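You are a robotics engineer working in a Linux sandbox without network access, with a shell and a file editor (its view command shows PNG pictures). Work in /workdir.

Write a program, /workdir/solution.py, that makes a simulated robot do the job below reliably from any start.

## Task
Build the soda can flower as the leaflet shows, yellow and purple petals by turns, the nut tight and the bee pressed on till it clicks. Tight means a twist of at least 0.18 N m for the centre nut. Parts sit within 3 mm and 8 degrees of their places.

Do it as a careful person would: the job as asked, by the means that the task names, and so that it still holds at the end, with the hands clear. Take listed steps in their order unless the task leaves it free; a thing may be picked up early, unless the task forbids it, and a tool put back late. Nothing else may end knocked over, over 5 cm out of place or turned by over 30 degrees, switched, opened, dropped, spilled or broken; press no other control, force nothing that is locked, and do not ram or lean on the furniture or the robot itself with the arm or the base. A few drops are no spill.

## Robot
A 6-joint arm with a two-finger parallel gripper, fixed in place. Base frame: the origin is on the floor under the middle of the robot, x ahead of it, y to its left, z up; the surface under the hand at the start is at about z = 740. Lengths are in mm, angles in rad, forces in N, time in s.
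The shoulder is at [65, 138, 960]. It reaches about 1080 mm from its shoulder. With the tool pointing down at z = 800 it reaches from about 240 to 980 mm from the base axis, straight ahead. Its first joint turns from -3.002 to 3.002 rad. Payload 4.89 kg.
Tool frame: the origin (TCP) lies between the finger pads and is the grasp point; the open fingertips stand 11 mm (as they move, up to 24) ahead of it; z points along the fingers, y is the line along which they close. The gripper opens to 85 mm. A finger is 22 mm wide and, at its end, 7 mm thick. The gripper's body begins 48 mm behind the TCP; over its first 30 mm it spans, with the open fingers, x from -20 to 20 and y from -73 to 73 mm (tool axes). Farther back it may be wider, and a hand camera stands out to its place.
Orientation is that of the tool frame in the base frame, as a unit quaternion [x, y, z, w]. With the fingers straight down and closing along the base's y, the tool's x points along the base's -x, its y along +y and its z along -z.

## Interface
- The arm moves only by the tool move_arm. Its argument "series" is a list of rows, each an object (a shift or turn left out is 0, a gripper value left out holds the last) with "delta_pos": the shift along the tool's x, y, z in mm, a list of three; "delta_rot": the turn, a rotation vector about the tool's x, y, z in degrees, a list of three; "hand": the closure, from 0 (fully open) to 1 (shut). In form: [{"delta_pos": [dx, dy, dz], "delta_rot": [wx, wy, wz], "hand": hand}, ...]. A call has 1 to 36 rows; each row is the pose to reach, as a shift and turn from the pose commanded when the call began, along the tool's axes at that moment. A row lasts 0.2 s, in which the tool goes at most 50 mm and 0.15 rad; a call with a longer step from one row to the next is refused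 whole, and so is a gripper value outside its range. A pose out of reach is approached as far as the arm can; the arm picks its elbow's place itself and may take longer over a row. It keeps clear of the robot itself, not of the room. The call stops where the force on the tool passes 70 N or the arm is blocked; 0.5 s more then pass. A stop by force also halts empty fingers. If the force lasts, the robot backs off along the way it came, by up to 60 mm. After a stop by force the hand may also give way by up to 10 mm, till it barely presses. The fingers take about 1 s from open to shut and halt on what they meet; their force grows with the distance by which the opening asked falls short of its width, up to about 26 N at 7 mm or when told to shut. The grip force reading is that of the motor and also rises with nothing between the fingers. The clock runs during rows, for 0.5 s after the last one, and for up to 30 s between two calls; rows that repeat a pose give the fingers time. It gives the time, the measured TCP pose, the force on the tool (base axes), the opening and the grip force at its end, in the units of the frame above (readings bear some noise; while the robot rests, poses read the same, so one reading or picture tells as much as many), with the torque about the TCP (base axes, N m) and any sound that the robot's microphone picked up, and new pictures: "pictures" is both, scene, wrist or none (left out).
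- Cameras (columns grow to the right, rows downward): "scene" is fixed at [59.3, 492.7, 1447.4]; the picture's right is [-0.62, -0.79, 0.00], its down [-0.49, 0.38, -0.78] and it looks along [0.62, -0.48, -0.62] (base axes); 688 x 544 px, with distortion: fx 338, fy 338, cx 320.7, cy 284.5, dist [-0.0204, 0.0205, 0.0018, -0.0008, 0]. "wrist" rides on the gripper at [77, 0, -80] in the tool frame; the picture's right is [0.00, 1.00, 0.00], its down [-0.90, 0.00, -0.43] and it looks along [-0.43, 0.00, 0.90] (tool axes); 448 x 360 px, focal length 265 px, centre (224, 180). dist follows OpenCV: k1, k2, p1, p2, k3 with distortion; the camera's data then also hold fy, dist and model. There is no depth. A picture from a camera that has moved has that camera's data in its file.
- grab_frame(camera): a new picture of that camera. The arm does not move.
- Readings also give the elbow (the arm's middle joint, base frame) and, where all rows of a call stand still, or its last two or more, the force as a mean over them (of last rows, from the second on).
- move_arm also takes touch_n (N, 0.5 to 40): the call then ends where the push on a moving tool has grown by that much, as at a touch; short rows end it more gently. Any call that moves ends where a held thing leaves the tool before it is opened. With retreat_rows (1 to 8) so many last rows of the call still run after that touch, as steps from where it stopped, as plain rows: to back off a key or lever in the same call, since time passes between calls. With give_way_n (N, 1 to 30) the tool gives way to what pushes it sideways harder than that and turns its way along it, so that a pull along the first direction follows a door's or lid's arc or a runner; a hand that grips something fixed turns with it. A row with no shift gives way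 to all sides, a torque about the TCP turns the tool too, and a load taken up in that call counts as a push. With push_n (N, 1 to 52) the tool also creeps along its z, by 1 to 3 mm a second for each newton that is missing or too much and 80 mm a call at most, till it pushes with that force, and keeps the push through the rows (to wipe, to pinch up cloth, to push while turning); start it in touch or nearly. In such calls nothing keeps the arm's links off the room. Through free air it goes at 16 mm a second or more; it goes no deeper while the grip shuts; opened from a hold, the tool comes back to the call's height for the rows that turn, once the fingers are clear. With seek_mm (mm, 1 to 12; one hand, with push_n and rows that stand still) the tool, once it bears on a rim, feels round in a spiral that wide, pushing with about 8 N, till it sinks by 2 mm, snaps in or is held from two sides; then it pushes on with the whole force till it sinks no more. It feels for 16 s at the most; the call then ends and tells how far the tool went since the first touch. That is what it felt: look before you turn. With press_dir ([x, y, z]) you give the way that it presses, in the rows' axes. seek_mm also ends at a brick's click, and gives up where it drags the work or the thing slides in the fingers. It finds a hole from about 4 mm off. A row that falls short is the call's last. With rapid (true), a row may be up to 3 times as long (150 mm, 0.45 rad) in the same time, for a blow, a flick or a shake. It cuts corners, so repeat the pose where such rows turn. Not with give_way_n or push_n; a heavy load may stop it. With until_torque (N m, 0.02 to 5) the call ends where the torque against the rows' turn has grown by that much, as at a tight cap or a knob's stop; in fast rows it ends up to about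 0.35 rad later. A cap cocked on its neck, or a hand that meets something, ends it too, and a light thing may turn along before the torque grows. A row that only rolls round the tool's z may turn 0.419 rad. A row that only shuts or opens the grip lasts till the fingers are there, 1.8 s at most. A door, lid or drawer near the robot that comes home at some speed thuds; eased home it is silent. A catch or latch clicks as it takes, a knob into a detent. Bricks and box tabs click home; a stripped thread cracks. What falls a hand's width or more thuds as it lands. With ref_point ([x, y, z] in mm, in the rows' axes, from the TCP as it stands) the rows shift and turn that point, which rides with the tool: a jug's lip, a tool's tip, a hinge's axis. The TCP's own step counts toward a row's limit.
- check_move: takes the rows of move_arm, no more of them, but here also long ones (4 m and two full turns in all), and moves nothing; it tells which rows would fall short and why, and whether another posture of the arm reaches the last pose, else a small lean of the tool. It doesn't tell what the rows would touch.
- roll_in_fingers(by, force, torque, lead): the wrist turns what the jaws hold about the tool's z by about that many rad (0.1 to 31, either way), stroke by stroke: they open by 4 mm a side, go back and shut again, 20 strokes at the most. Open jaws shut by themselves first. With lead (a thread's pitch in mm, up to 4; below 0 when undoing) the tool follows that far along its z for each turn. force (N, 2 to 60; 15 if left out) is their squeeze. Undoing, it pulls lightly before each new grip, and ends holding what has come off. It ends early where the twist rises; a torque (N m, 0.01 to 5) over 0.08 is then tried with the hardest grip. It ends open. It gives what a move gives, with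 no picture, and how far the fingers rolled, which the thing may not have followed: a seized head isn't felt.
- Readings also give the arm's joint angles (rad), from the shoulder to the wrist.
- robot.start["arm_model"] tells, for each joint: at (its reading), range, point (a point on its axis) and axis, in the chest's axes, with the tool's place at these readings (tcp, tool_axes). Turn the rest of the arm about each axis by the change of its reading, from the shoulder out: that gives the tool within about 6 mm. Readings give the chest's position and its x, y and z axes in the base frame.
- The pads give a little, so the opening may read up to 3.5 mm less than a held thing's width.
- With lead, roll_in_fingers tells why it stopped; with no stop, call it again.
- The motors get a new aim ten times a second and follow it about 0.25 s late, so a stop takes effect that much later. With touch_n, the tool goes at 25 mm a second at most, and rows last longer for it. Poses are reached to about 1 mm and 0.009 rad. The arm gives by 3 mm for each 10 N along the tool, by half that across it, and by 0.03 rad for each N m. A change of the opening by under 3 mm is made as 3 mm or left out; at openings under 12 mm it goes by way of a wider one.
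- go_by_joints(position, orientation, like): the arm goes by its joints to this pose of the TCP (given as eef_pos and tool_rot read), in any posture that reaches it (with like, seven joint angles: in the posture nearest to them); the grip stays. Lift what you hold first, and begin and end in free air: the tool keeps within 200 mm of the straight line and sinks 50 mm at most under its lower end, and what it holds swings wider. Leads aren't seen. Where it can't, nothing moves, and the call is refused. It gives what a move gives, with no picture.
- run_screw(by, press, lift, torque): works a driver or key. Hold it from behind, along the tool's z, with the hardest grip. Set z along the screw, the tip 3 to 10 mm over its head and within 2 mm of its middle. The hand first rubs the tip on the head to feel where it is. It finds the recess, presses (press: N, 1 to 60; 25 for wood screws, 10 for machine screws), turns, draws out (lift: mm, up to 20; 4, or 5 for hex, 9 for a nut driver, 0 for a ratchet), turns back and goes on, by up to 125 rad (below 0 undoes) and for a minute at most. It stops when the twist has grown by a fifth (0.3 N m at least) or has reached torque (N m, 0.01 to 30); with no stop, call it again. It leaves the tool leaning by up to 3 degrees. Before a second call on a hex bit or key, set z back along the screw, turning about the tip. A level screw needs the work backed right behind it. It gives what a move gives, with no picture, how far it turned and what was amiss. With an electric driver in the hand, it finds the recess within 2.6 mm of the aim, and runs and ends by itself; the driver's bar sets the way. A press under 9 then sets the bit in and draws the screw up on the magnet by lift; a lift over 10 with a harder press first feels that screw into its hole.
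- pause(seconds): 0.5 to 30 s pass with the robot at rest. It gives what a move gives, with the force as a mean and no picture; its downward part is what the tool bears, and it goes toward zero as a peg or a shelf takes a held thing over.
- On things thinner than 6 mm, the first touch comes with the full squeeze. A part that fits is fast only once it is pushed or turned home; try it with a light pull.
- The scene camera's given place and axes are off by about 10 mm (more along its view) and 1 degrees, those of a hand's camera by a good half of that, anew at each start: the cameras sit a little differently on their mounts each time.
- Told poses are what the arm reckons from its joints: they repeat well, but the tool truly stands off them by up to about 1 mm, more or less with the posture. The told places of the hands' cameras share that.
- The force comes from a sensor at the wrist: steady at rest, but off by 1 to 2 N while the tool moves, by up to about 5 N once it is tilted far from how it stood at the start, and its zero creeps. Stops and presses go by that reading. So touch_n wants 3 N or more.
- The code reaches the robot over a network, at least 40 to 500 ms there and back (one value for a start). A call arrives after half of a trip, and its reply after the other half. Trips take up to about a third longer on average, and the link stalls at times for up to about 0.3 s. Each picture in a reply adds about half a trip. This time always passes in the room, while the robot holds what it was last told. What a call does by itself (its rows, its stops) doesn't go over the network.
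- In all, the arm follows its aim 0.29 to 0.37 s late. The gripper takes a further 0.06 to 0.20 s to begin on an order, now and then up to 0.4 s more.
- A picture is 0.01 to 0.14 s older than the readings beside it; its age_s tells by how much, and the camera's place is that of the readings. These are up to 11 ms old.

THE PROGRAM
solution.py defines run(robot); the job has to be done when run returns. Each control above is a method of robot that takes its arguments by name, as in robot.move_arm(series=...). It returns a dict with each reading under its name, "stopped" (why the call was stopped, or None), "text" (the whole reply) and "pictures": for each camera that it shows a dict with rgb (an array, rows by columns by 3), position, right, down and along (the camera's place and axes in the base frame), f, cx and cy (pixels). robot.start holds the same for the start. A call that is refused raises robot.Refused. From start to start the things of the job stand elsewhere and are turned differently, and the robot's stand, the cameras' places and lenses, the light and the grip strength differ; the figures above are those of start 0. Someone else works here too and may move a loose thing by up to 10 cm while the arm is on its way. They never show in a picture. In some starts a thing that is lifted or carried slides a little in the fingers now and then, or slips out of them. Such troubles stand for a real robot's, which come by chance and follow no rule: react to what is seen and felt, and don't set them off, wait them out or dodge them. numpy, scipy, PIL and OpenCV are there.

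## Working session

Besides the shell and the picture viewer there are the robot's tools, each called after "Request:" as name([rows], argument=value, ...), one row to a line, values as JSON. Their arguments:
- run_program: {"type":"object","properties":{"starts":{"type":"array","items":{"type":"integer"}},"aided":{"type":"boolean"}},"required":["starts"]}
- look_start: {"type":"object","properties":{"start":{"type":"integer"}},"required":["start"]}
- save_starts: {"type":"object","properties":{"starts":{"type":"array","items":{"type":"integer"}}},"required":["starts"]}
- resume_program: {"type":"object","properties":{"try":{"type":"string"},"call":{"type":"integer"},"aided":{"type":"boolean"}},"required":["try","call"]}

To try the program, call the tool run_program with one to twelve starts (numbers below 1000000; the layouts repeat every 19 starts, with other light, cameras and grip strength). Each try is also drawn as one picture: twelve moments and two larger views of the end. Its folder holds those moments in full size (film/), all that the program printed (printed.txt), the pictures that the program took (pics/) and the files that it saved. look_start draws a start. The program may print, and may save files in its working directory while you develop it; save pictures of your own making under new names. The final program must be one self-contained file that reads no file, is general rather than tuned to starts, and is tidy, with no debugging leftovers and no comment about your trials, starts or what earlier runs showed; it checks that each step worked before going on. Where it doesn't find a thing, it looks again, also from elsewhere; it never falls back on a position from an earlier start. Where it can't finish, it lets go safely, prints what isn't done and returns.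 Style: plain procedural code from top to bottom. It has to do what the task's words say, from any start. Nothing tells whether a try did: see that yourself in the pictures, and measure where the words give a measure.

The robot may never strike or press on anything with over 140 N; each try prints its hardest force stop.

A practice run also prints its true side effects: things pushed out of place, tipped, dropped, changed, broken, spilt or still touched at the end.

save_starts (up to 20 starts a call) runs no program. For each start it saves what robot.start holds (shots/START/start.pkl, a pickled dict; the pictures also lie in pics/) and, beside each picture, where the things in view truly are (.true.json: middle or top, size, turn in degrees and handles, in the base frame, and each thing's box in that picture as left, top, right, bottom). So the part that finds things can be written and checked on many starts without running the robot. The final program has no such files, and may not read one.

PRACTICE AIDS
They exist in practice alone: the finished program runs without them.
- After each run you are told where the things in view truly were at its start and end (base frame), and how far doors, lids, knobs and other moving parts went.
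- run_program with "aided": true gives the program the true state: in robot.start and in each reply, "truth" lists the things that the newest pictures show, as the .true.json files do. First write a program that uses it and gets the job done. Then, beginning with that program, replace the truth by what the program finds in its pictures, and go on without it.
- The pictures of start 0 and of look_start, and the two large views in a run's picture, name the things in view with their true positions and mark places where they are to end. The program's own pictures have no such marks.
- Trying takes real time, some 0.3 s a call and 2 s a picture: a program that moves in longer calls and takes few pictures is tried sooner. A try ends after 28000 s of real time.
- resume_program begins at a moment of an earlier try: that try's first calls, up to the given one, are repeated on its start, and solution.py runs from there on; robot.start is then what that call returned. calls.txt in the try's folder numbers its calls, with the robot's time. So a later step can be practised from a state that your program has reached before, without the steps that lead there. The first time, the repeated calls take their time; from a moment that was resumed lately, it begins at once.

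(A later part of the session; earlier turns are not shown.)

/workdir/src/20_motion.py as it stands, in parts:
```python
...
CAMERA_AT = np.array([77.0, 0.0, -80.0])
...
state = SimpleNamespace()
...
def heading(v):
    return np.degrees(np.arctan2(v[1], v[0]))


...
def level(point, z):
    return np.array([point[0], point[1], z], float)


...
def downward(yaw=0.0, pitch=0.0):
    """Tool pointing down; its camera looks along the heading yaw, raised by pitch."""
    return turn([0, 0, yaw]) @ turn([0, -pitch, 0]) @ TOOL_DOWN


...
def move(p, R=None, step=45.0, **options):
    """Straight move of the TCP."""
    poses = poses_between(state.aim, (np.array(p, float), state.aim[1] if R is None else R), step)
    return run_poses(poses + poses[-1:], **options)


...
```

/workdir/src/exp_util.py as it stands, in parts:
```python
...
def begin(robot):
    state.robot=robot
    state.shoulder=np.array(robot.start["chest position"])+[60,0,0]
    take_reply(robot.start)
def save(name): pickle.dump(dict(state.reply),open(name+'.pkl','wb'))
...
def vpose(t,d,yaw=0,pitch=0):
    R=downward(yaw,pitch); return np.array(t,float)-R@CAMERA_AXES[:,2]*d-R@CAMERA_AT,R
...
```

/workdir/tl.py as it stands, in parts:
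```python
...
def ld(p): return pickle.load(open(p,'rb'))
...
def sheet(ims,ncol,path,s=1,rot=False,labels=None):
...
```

View /workdir/v/b.png

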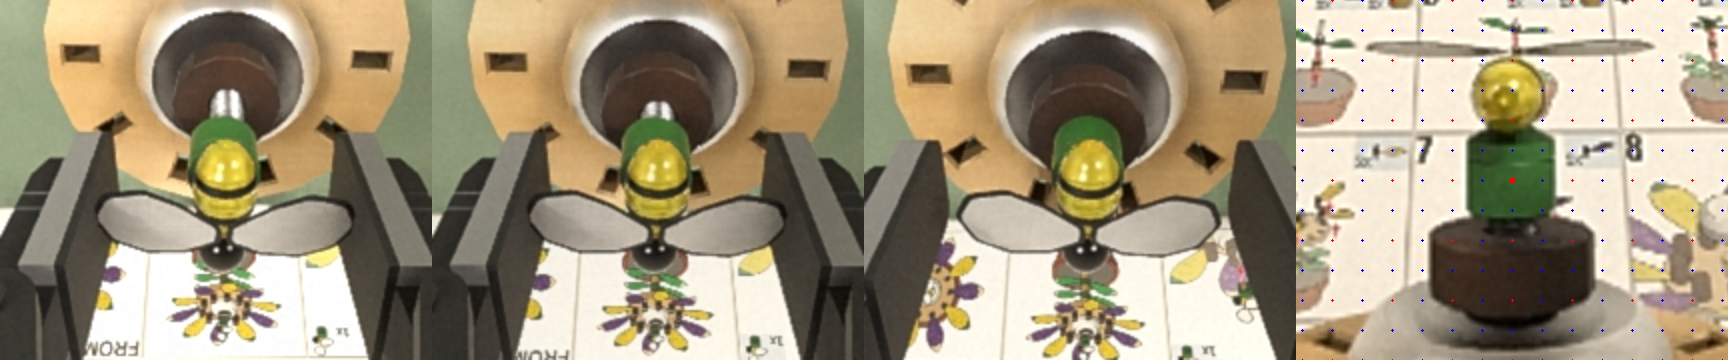

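```bash
cd /workdir && ls && cat src/10_head.py src/20_motion.py src/exp_util.py
```

```text
cal1.py
lib0.py
mont.py
petalfit.py
pics
runs
shots
solution.py
src
start0
tl.py
v
"""Builds the soda can flower with one arm and its wrist camera.

Lengths are in mm, angles in degrees unless a name says otherwise. A pose is a
pair (position, rotation matrix) in the base frame.
"""
from types import SimpleNamespace

import cv2
import numpy as np
from scipy.optimize import least_squares
from scipy.spatial import cKDTree
from scipy.spatial.transform import Rotation

# ---------------------------------------------------------------- geometry

UP = np.array([0.0, 0.0, 1.0])
TOOL_DOWN = np.diag([-1.0, 1.0, -1.0])
CAMERA_AT = np.array([77.0, 0.0, -80.0])
CAMERA_AXES = np.array([[0.0, 1.0, 0.0], [-0.9028, 0.0, -0.43], [-0.43, 0.0, 0.9028]]).T

state = SimpleNamespace()


class Stuck(Exception):
    """The job cannot go on."""


def unit(v):
    return v / (np.linalg.norm(v, axis=-1, keepdims=True) + 1e-12)


def wrap(angle, period=360.0):
    return (angle + period / 2) % period - period / 2


def turn(vector):
    """Rotation matrix of a rotation vector in degrees."""
    return Rotation.from_rotvec(np.radians(vector)).as_matrix()


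def heading(v):
    return np.degrees(np.arctan2(v[1], v[0]))


def spoke(angle):
    """Level unit vectors at these headings."""
    a = np.radians(angle)
    return np.stack([np.cos(a), np.sin(a), 0.0 * a], -1)


def angle_between(a, b):
    return np.degrees(np.arccos(np.clip(unit(a) @ unit(b), -1, 1)))


def level(point, z):
    return np.array([point[0], point[1], z], float)


def apart(a, b):
    return np.hypot(a[0] - b[0], a[1] - b[1])


def downward(yaw=0.0, pitch=0.0):
    """Tool pointing down; its camera looks along the heading yaw, raised by pitch."""
    return turn([0, 0, yaw]) @ turn([0, -pitch, 0]) @ TOOL_DOWN


def fingertip(gap):
    """How far the fingertips stand ahead of the TCP at this opening."""
    return np.interp(gap, [0, 14, 26, 43, 60, 85], [24.0, 24.1, 23.7, 22.2, 19.0, 11.0])


# ---------------------------------------------------------------- arm

def arm_posture(p, R):
    """First and last joint angle, spare reach, and points along the wrist and forearm."""
    centre = p - 242 * R[:, 2]
    out = centre - state.shoulder
    first = heading(out) - np.degrees(np.arcsin(min(1.0, 133.5 / np.hypot(out[0], out[1]))))
    side = spoke(first + 90)
    inward = unit(np.cross(side, R[:, 2]))
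    last = np.degrees(np.arctan2(np.cross(inward, R[:, 0]) @ R[:, 2], inward @ R[:, 0]))
    knuckle = centre + 100 * inward
    forearm_end = knuckle - 133.5 * side
    span = np.linalg.norm(forearm_end - state.shoulder)
    links = np.array([centre, knuckle, knuckle - 70 * side, forearm_end])
    return first, last, min(812 - span, span - 190), links


def reachable(p, R):
    _, last, spare, _ = arm_posture(p, R)
    return spare > 0 and abs(last) < 172


def lean_and_yaw(p, R):
    """Splits an orientation into a lean from the vertical and a yaw that the last joint can follow."""
    axis = np.cross(-UP, R[:, 2])
    lean = unit(axis) * angle_between(-UP, R[:, 2])
    yaw = heading((turn(-lean) @ R @ TOOL_DOWN)[:, 0])
    first, last, _, _ = arm_posture(p, R)
    return lean, first - last + wrap(yaw - first + last)


def poses_between(start, end, step=45.0):
    (p0, R0), (p1, R1) = start, end
    lean0, yaw0 = lean_and_yaw(p0, R0)
    lean1, yaw1 = lean_and_yaw(p1, R1)
    swing = np.linalg.norm(lean1 - lean0) + abs(yaw1 - yaw0)
    count = int(max(1, np.ceil(np.linalg.norm(p1 - p0) / step), np.ceil(swing / 7.8)))
    return [(p0 + s * (p1 - p0), turn(lean0 + s * (lean1 - lean0)) @ downward(yaw0 + s * (yaw1 - yaw0)))
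            for s in np.arange(1, count + 1) / count]


def tool_pose():
    return np.array(state.reply["eef_pos"], float), Rotation.from_quat(state.reply["tool_rot"]).as_matrix()


def finger_gap():
    return state.reply["finger_gap"]


def take_reply(reply, aim=None):
    """Keeps the reply and follows the commanded pose, which the rows are counted from."""
    state.reply = reply
    p, R = tool_pose()
    if aim is None or reply["stopped"] or np.linalg.norm(p - aim[0]) > 2.5:
        state.aim = (p, R)
    else:
        drift = Rotation.from_matrix(R @ aim[1].T).as_rotvec(degrees=True)
        state.aim = (aim[0] + 0.3 * (p - aim[0]), turn(0.3 * drift) @ aim[1])
    return reply


def run_poses(poses, gap=None, look=False, **options):
    """Drives through the poses; tells whether the arm got to the end."""
    for begin in range(0, len(poses), 36):
        p0, R0 = state.aim
        part = poses[begin:begin + 36]
        rows = [{"delta_pos": (R0.T @ (p - p0)).tolist(),
                 "delta_rot": Rotation.from_matrix(R0.T @ R).as_rotvec(degrees=True).tolist()} for p, R in part]
        if gap is not None:
            for row in rows:
                row["hand"] = float(np.clip(1 - gap / 85, 0, 1))
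        pictures = "wrist" if look and begin + 36 >= len(poses) else "none"
        reply = take_reply(state.robot.move_arm(series=rows, pictures=pictures, **options), part[-1])
        if reply["stopped"] or np.linalg.norm(tool_pose()[0] - part[-1][0]) > 8:
            return False
    return True


def move(p, R=None, step=45.0, **options):
    """Straight move of the TCP."""
    poses = poses_between(state.aim, (np.array(p, float), state.aim[1] if R is None else R), step)
    return run_poses(poses + poses[-1:], **options)


def set_gap(gap, look=False):
    run_poses([state.aim], gap=gap, look=look)
    return finger_gap()


import pickle
def begin(robot):
    state.robot=robot
    state.shoulder=np.array(robot.start["chest position"])+[60,0,0]
    take_reply(robot.start)
def save(name): pickle.dump(dict(state.reply),open(name+'.pkl','wb'))
def say(tag):
    r=state.reply; print(tag,r['eef_pos'],r['wrist_force'],r['wrist_torque'],'gap',r['finger_gap'],r['gripper_force'],(r['stopped'] or '')[:150].replace('the force on the tool changed by as much as was asked; the commanded pose now lies on the row\'s line, as far along as the tool got','TOUCH'),[l for l in r['text'].split('\n') if l.split(':')[0] not in ('time_s','eef_pos','tool_rot','wrist_force','wrist_torque','finger_gap','gripper_force','joint angles','elbow','chest position','chest axes',"joints allow a turn about the tool's z of") and not l.startswith('stopped in row')])
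def up(z=1000): return move(level(state.aim[0],z))
def vpose(t,d,yaw=0,pitch=0):
    R=downward(yaw,pitch); return np.array(t,float)-R@CAMERA_AXES[:,2]*d-R@CAMERA_AT,R
def truth(tag,near=None,cam='scene'):
    r=state.robot.grab_frame(camera=cam)
    print(tag,r.get('time_s'),[(t['name'][:8],t['centre'],t['yaw'],t['tilt']) for t in r.get('truth',[]) if ('petal' in t['name'] or 'hub' in t['name'] or 'stand' in t['name'] or 'dome' in t['name']) and t['centre'][2]>780])
```

```bash
cd /workdir && cat tl.py && cat cal1.py && cat petalfit.py && ls runs shots/0 runs/005_start13
```

```text
import pickle,numpy as np,cv2,json
def ld(p): return pickle.load(open(p,'rb'))
def ray(c,u,v):
    d=np.array(c['along'])+np.array(c['right'])*(u-c['cx'])/c['f']+np.array(c['down'])*(v-c['cy'])/c['f']; return d/np.linalg.norm(d)
def onz(c,u,v,z):
    d=ray(c,u,v); return c['position']+d*(z-c['position'][2])/d[2]
def tri(obs):
    A=np.zeros((3,3));b=np.zeros(3)
    for c,u,v in obs:
        d=ray(c,u,v);M=np.eye(3)-np.outer(d,d);A+=M;b+=M@c['position']
    p=np.linalg.solve(A,b)
    return p,[float(np.linalg.norm(np.cross(p-c['position'],ray(c,u,v)))) for c,u,v in obs]
def proj(c,P):
    d=np.asarray(P,float)-c['position']; z=d@c['along']
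    return np.stack([c['cx']+c['f']*(d@c['right'])/z,c['cy']+c['f']*(d@c['down'])/z],-1)
def sheet(ims,ncol,path,s=1,rot=False,labels=None):
    o=[]
    for k,i in enumerate(ims):
        i=i[...,::-1]
        if rot: i=i[::-1,::-1]
        i=cv2.resize(np.ascontiguousarray(i),None,fx=s,fy=s,interpolation=cv2.INTER_CUBIC if s>1 else cv2.INTER_AREA)
        if labels: cv2.putText(i,str(labels[k]),(3,14),0,0.5,(0,0,255),1)
        o.append(i)
    while len(o)%ncol: o.append(o[0]*0)
    cv2.imwrite(path,np.vstack([np.hstack(o[j:j+ncol]) for j in range(0,len(o),ncol)]))
def ortho(c,centre,half,res,z,yaw=0):
    g=np.arange(-half,half,res)+res/2
    X,Y=np.meshgrid(g,-g); a=np.radians(yaw)
    P=np.stack([centre[0]+X*np.cos(a)-Y*np.sin(a),centre[1]+X*np.sin(a)+Y*np.cos(a),X*0+z],-1)
    uv=proj(c,P).astype(np.float32)
    return cv2.remap(c['rgb'],uv[...,0],uv[...,1],cv2.INTER_CUBIC)
from scipy.spatial.transform import Rotation as Rot
_a=np.arcsin(0.43)
CR=np.array([[0,1,0],[-np.cos(_a),0,-np.sin(_a)],[-np.sin(_a),0,np.cos(_a)]]).T
X13=np.array([-0.718,2.607,11.45,-0.0055,-0.0067,-0.0084])
def fix(r,x=X13):
    c=r['pictures']['wrist']; R=np.stack([c['right'],c['down'],c['along']],1)
    p=np.array(r['eef_pos'])+R@CR.T@np.array([77,0,-80.])
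    R2=R@Rot.from_rotvec(x[3:6]).as_matrix()
    return dict(c,position=p+R@x[:3],right=R2[:,0],down=R2[:,1],along=R2[:,2])
def plane(c,o,ex,ey,hx,hy,res,grid=5):
    o,ex,ey=map(np.array,(o,ex,ey))
    X,Y=np.meshgrid(np.arange(hx[0],hx[1],res)+res/2,np.arange(hy[1],hy[0],-res)-res/2)
    uv=proj(c,o+X[...,None]*ex+Y[...,None]*ey).astype(np.float32)
    im=cv2.remap(c['rgb'],uv[...,0],uv[...,1],cv2.INTER_CUBIC)
    if grid:
        for gx in range(int(np.ceil(hx[0]/grid)),int(hx[1]/grid)+1):
            for gy in range(int(np.ceil(hy[0]/grid)),int(hy[1]/grid)+1):
                cv2.circle(im,(int((gx*grid-hx[0])/res),int((hy[1]-gy*grid)/res)),3 if gx==0 and gy==0 else 1,(255,0,0) if gx%2==0 and gy%2==0 else (0,0,255),-1)
    return im
from tl import *
from scipy.spatial.transform import Rotation as Rot
from scipy.optimize import least_squares
import sys
D='/workdir/runs/006_start13/'
RS=[ld(D+f'h{i}.pkl') for i in range(13)]+[ld('/workdir/runs/005_start13/hub%d.pkl'%i) for i in (0,1)]
a=np.arcsin(0.43); 
CR=np.array([[0,1,0],[-np.cos(a),0,-np.sin(a)],[-np.sin(a),0,np.cos(a)]]).T
def cam(r,x,mode):
    c=r['pictures']['wrist']; R=np.stack([c['right'],c['down'],c['along']],1)
    if mode==0: p=c['position']
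    else: p=np.array(r['eef_pos'])+R@CR.T@np.array([77,0,-80.])
    R2=R@Rot.from_rotvec(x[3:6]).as_matrix()
    return dict(c,position=p+R@x[:3],right=R2[:,0],down=R2[:,1],along=R2[:,2],f=c['f']*(1+x[6]))
def slots(r,zt=756):
    c=r['pictures']['wrist']
    o=ortho(c,(609,-270),75,0.25,zt).astype(np.float32)
    g=cv2.GaussianBlur(o[...,0],(0,0),1.5)
    bg=cv2.morphologyEx(g,cv2.MORPH_CLOSE,cv2.getStructuringElement(cv2.MORPH_ELLIPSE,(51,51)))
    m=(g<0.72*bg).astype(np.uint8)
    n,l,st,ce=cv2.connectedComponentsWithStats(m)
    P=[np.array([609-75+(ce[i,0]+.5)*.25,-270+75-(ce[i,1]+.5)*.25,zt]) for i in range(1,n) if 600<st[i,4]<1700]
    P=np.array(P); cen=np.median(P,0)
    for _ in range(4):
        k=abs(np.linalg.norm(P-cen,axis=1)-46)<7
        cen=P[k].mean(0) if k.sum()==10 else np.array([609,-270,zt])
    P=P[k]; ang=np.arctan2(P[:,1]-cen[1],P[:,0]-cen[0]); idx=np.round((np.degrees(ang)-18)/36).astype(int)%10
    return idx,proj(c,P)
O=[slots(r) for r in RS]; print([len(o[0]) for o in O])
for mode in (0,1):
  for freef in (0,1):
    def res(x):
        out=[]
        for r,(idx,uv) in zip(RS,O):
            an=np.radians(18+36*idx+x[10]); P=np.stack([x[7]+x[11]*np.cos(an),x[8]+x[11]*np.sin(an),an*0+x[9]],1)
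            out.append((proj(cam(r,x,mode),P)-uv).ravel())
        return np.concatenate(out+[[x[6]*(1e-3 if freef else 1e5)]])
    s=least_squares(res,[0,0,0,0,0,0,0,609,-270,756,0,44],loss='soft_l1',f_scale=0.5)
    print(mode,freef,np.round(s.x,4),np.sqrt(np.mean(s.fun**2)))
    k=0
    print([tuple(np.round(s.fun[k:(k:=k+2*len(o[0]))].reshape(-1,2).mean(0),1).tolist()) for o in O])
from tl import *
from scipy.optimize import least_squares
from scipy.interpolate import CubicSpline
D='/workdir/runs/005_start13/'
g=lambda n: fix(ld(D+n+'.pkl'))
XS=np.array([7,14,22,30,38,46,54,60,65,68.])
def contour(sh,pose,cam):
    R=Rot.from_euler('ZYX',pose[3:],degrees=True).as_matrix(); o=pose[:3]
    c=R.T@(cam-o); r,h=sh[0],sh[1]
    P=[];T=[];K=[]
    a0=np.arctan2(c[1],c[0]); b=np.arccos(r/np.hypot(c[0],c[1])) if np.hypot(c[0],c[1])>r else 0
    for s in (-1,1):
        a=a0+s*b
        for z in np.linspace(4,h-2,7): P.append([r*np.cos(a),r*np.sin(a),z]);T.append([0,0,1]);K.append(0)
    for a in a0+np.pi+np.linspace(-1.2,1.2,9): P.append([(r-.25)*np.cos(a),(r-.25)*np.sin(a),h-.25]);T.append([-np.sin(a),np.cos(a),0]);K.append(1)
    for a in a0+np.linspace(-1.2,1.2,9): P.append([r*np.cos(a),r*np.sin(a),0]);T.append([-np.sin(a),np.cos(a),0]);K.append(2)
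    w=CubicSpline(XS,sh[2:12]); z=CubicSpline(XS,sh[12:22])
    for s in (-1,1):
        for x in np.linspace(9,68,30): P.append([x,s*w(x),z(x)]);T.append([1,s*w(x,1),z(x,1)]);K.append(3)
    return np.array(P)@R.T+o,np.array(T)@R.T,np.array(K)
def hits(c,P,T,reach):
    uv=proj(c,P);t=proj(c,P+.1*T)-uv;t/=np.linalg.norm(t,axis=1)[:,None];n=np.stack([-t[:,1],t[:,0]],1)
    s=np.arange(-reach-1,reach+1.01,.25)
    q=(uv[:,None]+n[:,None]*s[None,:,None]).astype(np.float32)
    im=cv2.GaussianBlur(c['rgb'].astype(np.float32),(0,0),.6)
    pr=cv2.remap(im,q[...,0],q[...,1],cv2.INTER_CUBIC)
    gr=np.linalg.norm(pr[:,8:]-pr[:,:-8],axis=2); ss=s[4:-4]
    k=np.argmax(gr*np.exp(-(ss/reach)**2/2),1); st=gr[np.arange(len(k)),k]
    near=abs(ss[None]-ss[k][:,None])<=1; w=near*np.maximum(gr-.6*st[:,None],0); d=(w*ss).sum(1)/w.sum(1)
    return uv+n*d[:,None],n,np.clip(st/40,0,1)
sh=np.r_[6,18,[3,6.3,10,13.5,15.5,15.7,13.5,10,5.5,2.3],[3,5.2,7.8,10.3,12.5,14,15,15,14.8,14.5]]
def base(top,yaw,tilt): return np.r_[np.array(top)-Rot.from_euler('ZYX',[yaw,tilt,0],degrees=True).apply([0,0,18]),yaw,tilt,0]
poses=np.array([base((461.7,289.8,767.5),-114,22),base((335.7,12.4,767.4),-13.2,22),base((536.6,219.5,776.4),5,3)])
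V=[(0,g('petal%d'%i)) for i in range(4)]+[(1,g('petalb%d'%i)) for i in range(3)]+[(2,g('rack2')),(2,g('rack3'))]
x=np.r_[sh,poses.ravel()]
for reach in (6,5,4,3,2,2,2):
    H=[hits(c,*contour(x[:22],x[22:].reshape(3,6)[i],c['position'])[:2],reach) for i,c in V]
    def res(x):
        return np.concatenate([((proj(c,contour(x[:22],x[22:].reshape(3,6)[i],c['position'])[0])-h[0])*h[1]).sum(1)*h[2] for (i,c),h in zip(V,H)]+[.45*np.tile(x[22:].reshape(3,6)[:,4]-[22.1,22.1,3.1],100)])
    s=least_squares(res,x,loss='cauchy',f_scale=.5,max_nfev=15);x=s.x
print(np.round(x[:2],2),np.round(x[2:12],2),np.round(x[12:22],2),np.round(x[22:].reshape(3,6),2),np.median(abs(s.fun)),sep='\n')
ims=[]
for i,c in V:
    im=cv2.resize(c['rgb'][80:280,114:334],None,fx=2,fy=2,interpolation=cv2.INTER_CUBIC)
    for u,v in (proj(c,contour(x[:22],x[22:].reshape(3,6)[i],c['position'])[0])-[114,80]+.5)*2-.5: cv2.circle(im,(int(round(u)),int(round(v))),1,(255,0,0),-1)
    ims.append(im)
i=1;p=x[22:].reshape(3,6)[1];R=Rot.from_euler('ZYX',p[3:],degrees=True).as_matrix()
ims=[ims[k] for k in (1,2,5,7)]
ims.append(plane(V[5][1],p[:3]-R[:,1]*-2.0,R[:,0],R[:,2],(-11,11),(-16,4),.05,1))
p=x[22:].reshape(3,6)[0];R=Rot.from_euler('ZYX',p[3:],degrees=True).as_matrix()
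ims.append(plane(V[2][1],p[:3]-R[:,0]*4.0,R[:,1],R[:,2],(-11,11),(-16,4),.05,1))
sheet(ims,3,'v/a.png')
runs:
002_start1
003_start0
004_start13
005_start13
006_start13
007_start13
008_start13
009_start13
010_start13
011_start13
012_start13
013_start13
014_start13

runs/005_start13:
calls.txt
calyx0.pkl
calyx1.pkl
dome0.pkl
dome1.pkl
film
film.png
hub0.pkl
hub1.pkl
leaf0.pkl
leaf1.pkl
petal0.pkl
petal1.pkl
petal2.pkl
petal3.pkl
petalb0.pkl
petalb1.pkl
petalb2.pkl
pics
printed.txt
rack0.pkl
rack1.pkl
rack2.pkl
rack3.pkl
s0.pkl
s1.pkl
s2.pkl
s3.pkl
s4.pkl
s5.pkl
s6.pkl
s7.pkl
solution.py
spacer0.pkl
spacer1.pkl
stem0.pkl
stem1.pkl
stem2.pkl
stem3.pkl

shots/0:
pics
start.pkl
```

View /workdir/start0/pics/000_scene.png

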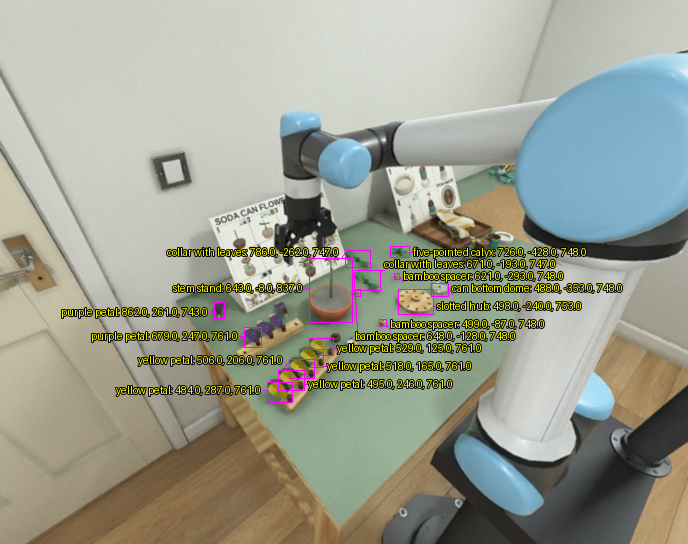

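```bash
cd /workdir && cat runs/005_start13/solution.py | tail -60; python3 -c "
from tl import *
ims=[ld('runs/005_start13/s%d.pkl'%i)['pictures']['wrist']['rgb'] for i in range(8)]
sheet(ims,3,'v/a.png',1,True,list(range(8)))
"; cat shots/13/pics/*scene.true.json | head -c 3000
```

```text
import numpy as np, cv2, pickle
from scipy.spatial.transform import Rotation as Rot
G={}
def keep(r):
    G['r']=r
    return r
def pose():
    r=G['r']; return np.array(r['eef_pos'],float), Rot.from_quat(r['tool_rot']).as_matrix()
def down(yaw=0.0,pitch=0.0):
    return Rot.from_euler('z',yaw,degrees=True).as_matrix()@Rot.from_euler('y',-pitch,degrees=True).as_matrix()@np.diag([-1.,1,-1])
def rows_to(p,R,step=45,rs=0.13,hand=None,n=None):
    p0,R0=pose()
    d=R0.T@(np.array(p,float)-p0); w=Rot.from_matrix(R0.T@R).as_rotvec()
    n=n or int(max(1,np.ceil(np.linalg.norm(d)/step),np.ceil(np.linalg.norm(w)/rs)))
    rows=[{'delta_pos':list(map(float,d*k/n)),'delta_rot':list(map(float,np.degrees(w)*k/n))} for k in range(1,n+1)]
    if hand is not None:
        for r in rows: r['hand']=hand
    return rows
def goto(p,R,pictures='none',step=45,hand=None,**kw):
    rows=rows_to(p,R,step=step,hand=hand)
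    rows=rows+[rows[-1]]
    return keep(G['robot'].move_arm(series=rows,pictures=pictures,**kw))
CAM=np.array([77.,0,-80]); 
def cam_at(c,R): return np.array(c,float)-R@CAM
def view(target,dist,yaw=0,pitch=0):
    R=down(yaw,pitch); al=R@np.array([-0.43,0,0.903])
    return cam_at(np.array(target,float)-al*dist,R),R
def save(name,r):
    pickle.dump({k:v for k,v in r.items()},open(name+'.pkl','wb'))
def run(robot):
    G['robot']=robot; keep(robot.start)
    k=0
    goto((500,100,1100),down(0,0))
    for x in (430,680):
        for y in ((280,80,-120,-320) if x==430 else (-320,-120,80,280)):
            r=goto(cam_at((x,y,1130),down(0,-12)),down(0,-12),'wrist'); save(f's{k}',r); k+=1
    k=0
    for name,t,views in [('petal',(452,268,748),[(0,-25.5,140),(0,20,140),(-90,20,140),(90,20,140)]),
                   ('petalb',(360,7,748),[(0,-25.5,140),(-90,20,140),(90,20,140)]),
                   ('rack',(545,222,760),[(0,-25.5,150),(0,20,145),(-90,20,145),(90,20,145)]),
                   ('calyx',(351,-252,748),[(0,-25.5,140),(90,20,140)]),
                   ('spacer',(519,-244,748),[(0,-25.5,140),(0,20,140)]),
                   ('hub',(609,-270,755),[(0,-25.5,150),(0,20,150)]),
                   ('dome',(570,-398,748),[(0,-25.5,140),(0,20,140)]),
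                   ('leaf',(791,-408,748),[(0,-25.5,150),(-50,20,150)]),
                   ('stem',(593,-90,925),[(0,-25.5,140),(0,20,140),(0,50,140),(60,50,140)])]:
        for j,(yaw,pitch,d) in enumerate(views):
            pp,R=view(t,d,yaw,pitch)
            p,R0=pose()
            if j==0:
                goto((p[0],p[1],1030),R0); goto((pp[0],pp[1],1030),R)
            r=goto(pp,R,'wrist'); save(f'{name}{j}',r)
{"time_s": 0.0, "things": [{"name": "stem stand", "centre": [593.0, -90.0, 837.0], "size": [132.0, 132.0, 194.0], "yaw": -91.0, "tilt": 0, "foot_top_z": [740.0, 934.0], "box": [296, 249, 346, 322]}, {"name": "bamboo spacer", "centre": [519.0, -244.0, 748.0], "size": [17.0, 17.0, 16.0], "yaw": 126.0, "tilt": 0, "foot_top_z": [740.0, 756.0], "box": [369, 279, 375, 287]}, {"name": "collar with leaves", "centre": [791.0, -408.0, 747.0], "size": [136.0, 28.0, 13.0], "yaw": 34.0, "tilt": 0, "foot_top_z": [740.0, 753.0], "box": [304, 225, 343, 232]}, {"name": "bamboo spacer", "centre": [735.0, -298.0, 748.0], "size": [17.0, 17.0, 16.0], "yaw": -164.0, "tilt": 0, "foot_top_z": [740.0, 756.0], "box": [316, 246, 322, 253]}, {"name": "collar with leaves", "centre": [725.0, -112.0, 747.0], "size": [136.0, 28.0, 13.0], "yaw": 73.0, "tilt": 0, "foot_top_z": [740.0, 753.0], "box": [267, 272, 305, 293]}, {"name": "bamboo spacer", "centre": [626.0, -188.0, 748.0], "size": [17.0, 17.0, 16.0], "yaw": 58.0, "tilt": 0, "foot_top_z": [740.0, 756.0]}, {"name": "five-pointed calyx", "centre": [351.0, -252.0, 748.0], "size": [73.0, 76.0, 16.0], "yaw": -98.0, "tilt": 0, "foot_top_z": [740.0, 756.0], "box": [415, 296, 443, 316]}, {"name": "slotted hub", "centre": [609.0, -270.0, 753.0], "size": [109.0, 109.0, 26.0], "yaw": -90.0, "tilt": 0, "foot_top_z": [740.0, 766.0], "box": [331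, 255, 368, 282]}, {"name": "can bottom dome", "centre": [570.0, -398.0, 748.0], "size": [53.0, 53.0, 16.0], "yaw": -125.0, "tilt": 0, "foot_top_z": [740.0, 756.0], "box": [371, 244, 388, 257]}, {"name": "yellow petal", "centre": [452.0, 268.0, 743.0], "size": [76.0, 32.0, 29.0], "yaw": -115.0, "tilt": 22, "foot_top_z": [715.0, 771.0], "box": [264, 434, 301, 459]}, {"name": "yellow petal", "centre": [564.0, 264.0, 761.0], "size": [76.0, 32.0, 29.0], "yaw": 5.0, "tilt": 3, "foot_top_z": [744.0, 778.0], "box": [223, 399, 255, 422]}, {"name": "yellow petal", "centre": [567.0, 222.0, 761.0], "size": [76.0, 32.0, 29.0], "yaw": 5.0, "tilt": 3, "foot_top_z": [744.0, 778.0], "box": [236, 383, 267, 405]}, {"name": "yellow petal", "centre": [571.0, 181.0, 761.0], "size": [76.0, 32.0, 29.0], "yaw": 5.0, "tilt": 3, "foot_top_z": [744.0, 778.0], "box": [248, 368, 278, 389]}, {"name": "yellow petal", "centre": [360.0, 7.0, 743.0], "size": [76.0, 32.0, 29.0], "yaw": -14.0, "tilt": 22, "foot_top_z": [715.0, 771.0], "box": [371, 361, 399, 384]}, {"name": "purple petal", "centre": [829.0, 294.0, 743.0], "size": [76.0, 32.0, 29.0], "yaw": -4.0, "tilt": 22, "foot_top_z": [715.0, 771.0], "box": [134, 358, 157, 378]}, {"name": "purple petal", "centre": [714.0, 195.0, 761.0], "size": [76.0, 32.0, 29.0], "yaw": -13.0, "tilt": 3, "foot_top_z": [744.0, 778.0], "box": [200, 344, 222, 367]}]}
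```

View /workdir/v/a.png

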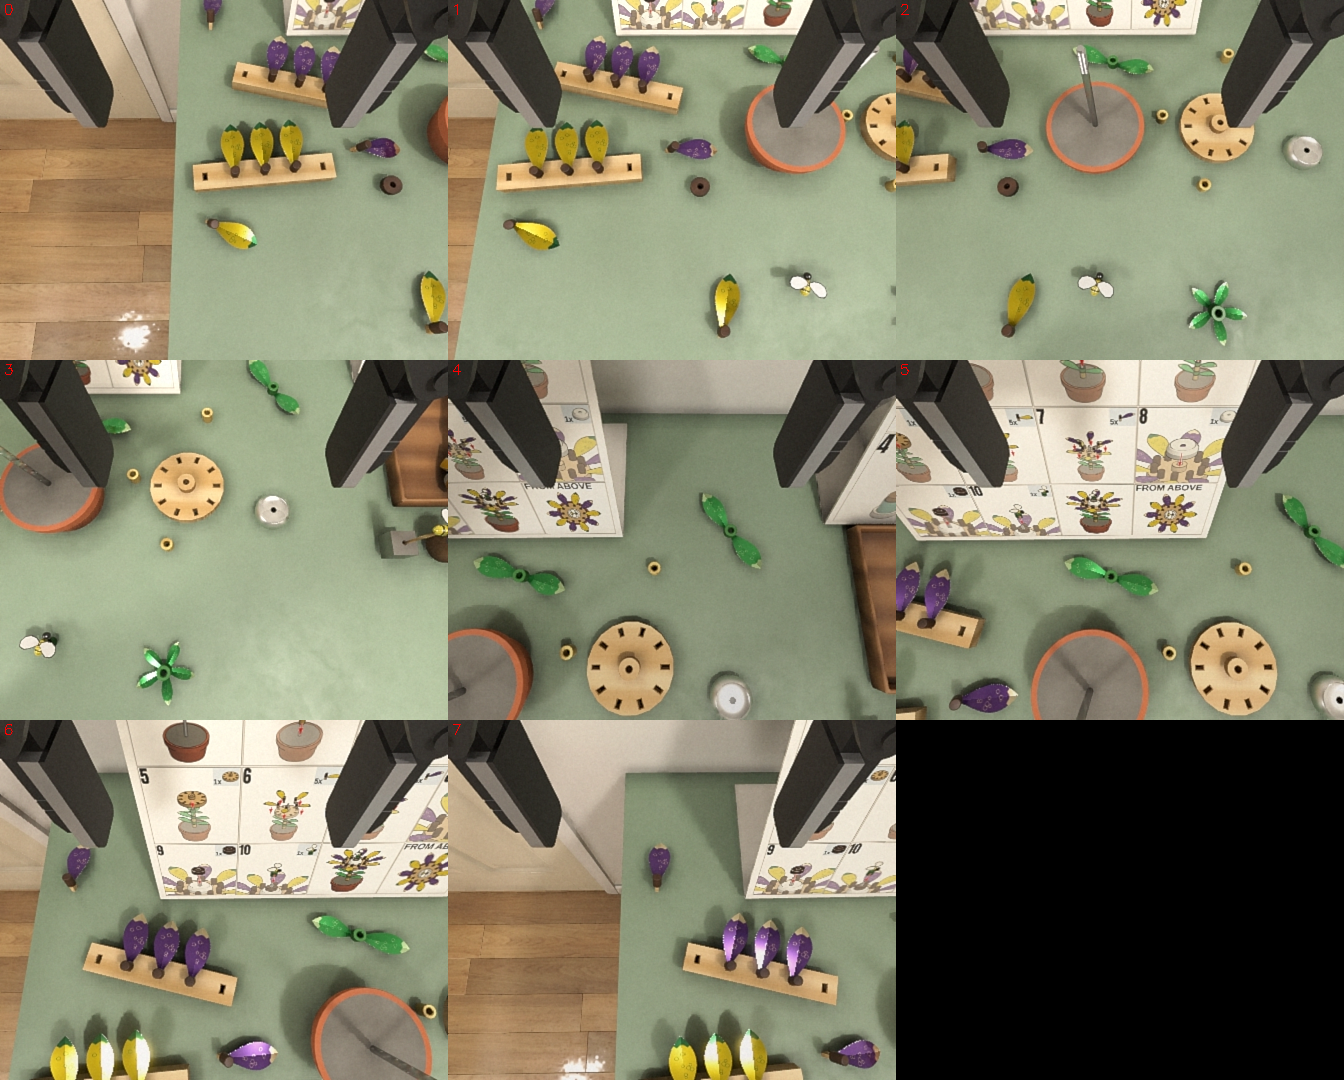

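```bash
cd /workdir && cat > src/exp_survey.py <<'E'

def run(robot):
    begin(robot)
    k=0
    views=[(430,y,-12) for y in (270,90,-110,-310)]+[(590,y,-12) for y in (-310,-110,90,270)]+[(720,y,3) for y in (270,90,-110,-310)]
    move(level(state.aim[0],1060))
    T={}
    for x,y,pitch in views:
        R=downward(0,pitch)
        move(np.array([x,y,1130.])-R@CAMERA_AT,R,look=True); save('s%d'%k); k+=1
        for t in state.reply.get('truth',[]): T[tuple(t['centre'])]=t
    hub=[t for t in T.values() if 'hub' in t['name']][0]['centre']
    stem=[t for t in T.values() if 'stand' in t['name']][0]['centre']
    y0=heading(hub)
    for j,(yaw,pitch,d) in enumerate([(0,-10,300),(-70,0,290),(70,0,290)]):
        p,R=vpose(level(hub,754),d,y0+yaw,pitch); p[2]=max(p[2],990)
        move(p,R,look=True); save('h%d'%j)
    move(level(state.aim[0],1010))
    for j,(yaw,pitch,d) in enumerate([(50,10,190),(-50,10,190)]):
        p,R=vpose(level(stem,925),d,yaw,pitch)
        move(p,R,look=True); save('t%d'%j)
    pickle.dump(list(T.values()),open('T.pkl','wb'))
E
cat src/10_head.py src/20_motion.py src/exp_util.py src/exp_survey.py > solution.py
```

```text
(no output)
```

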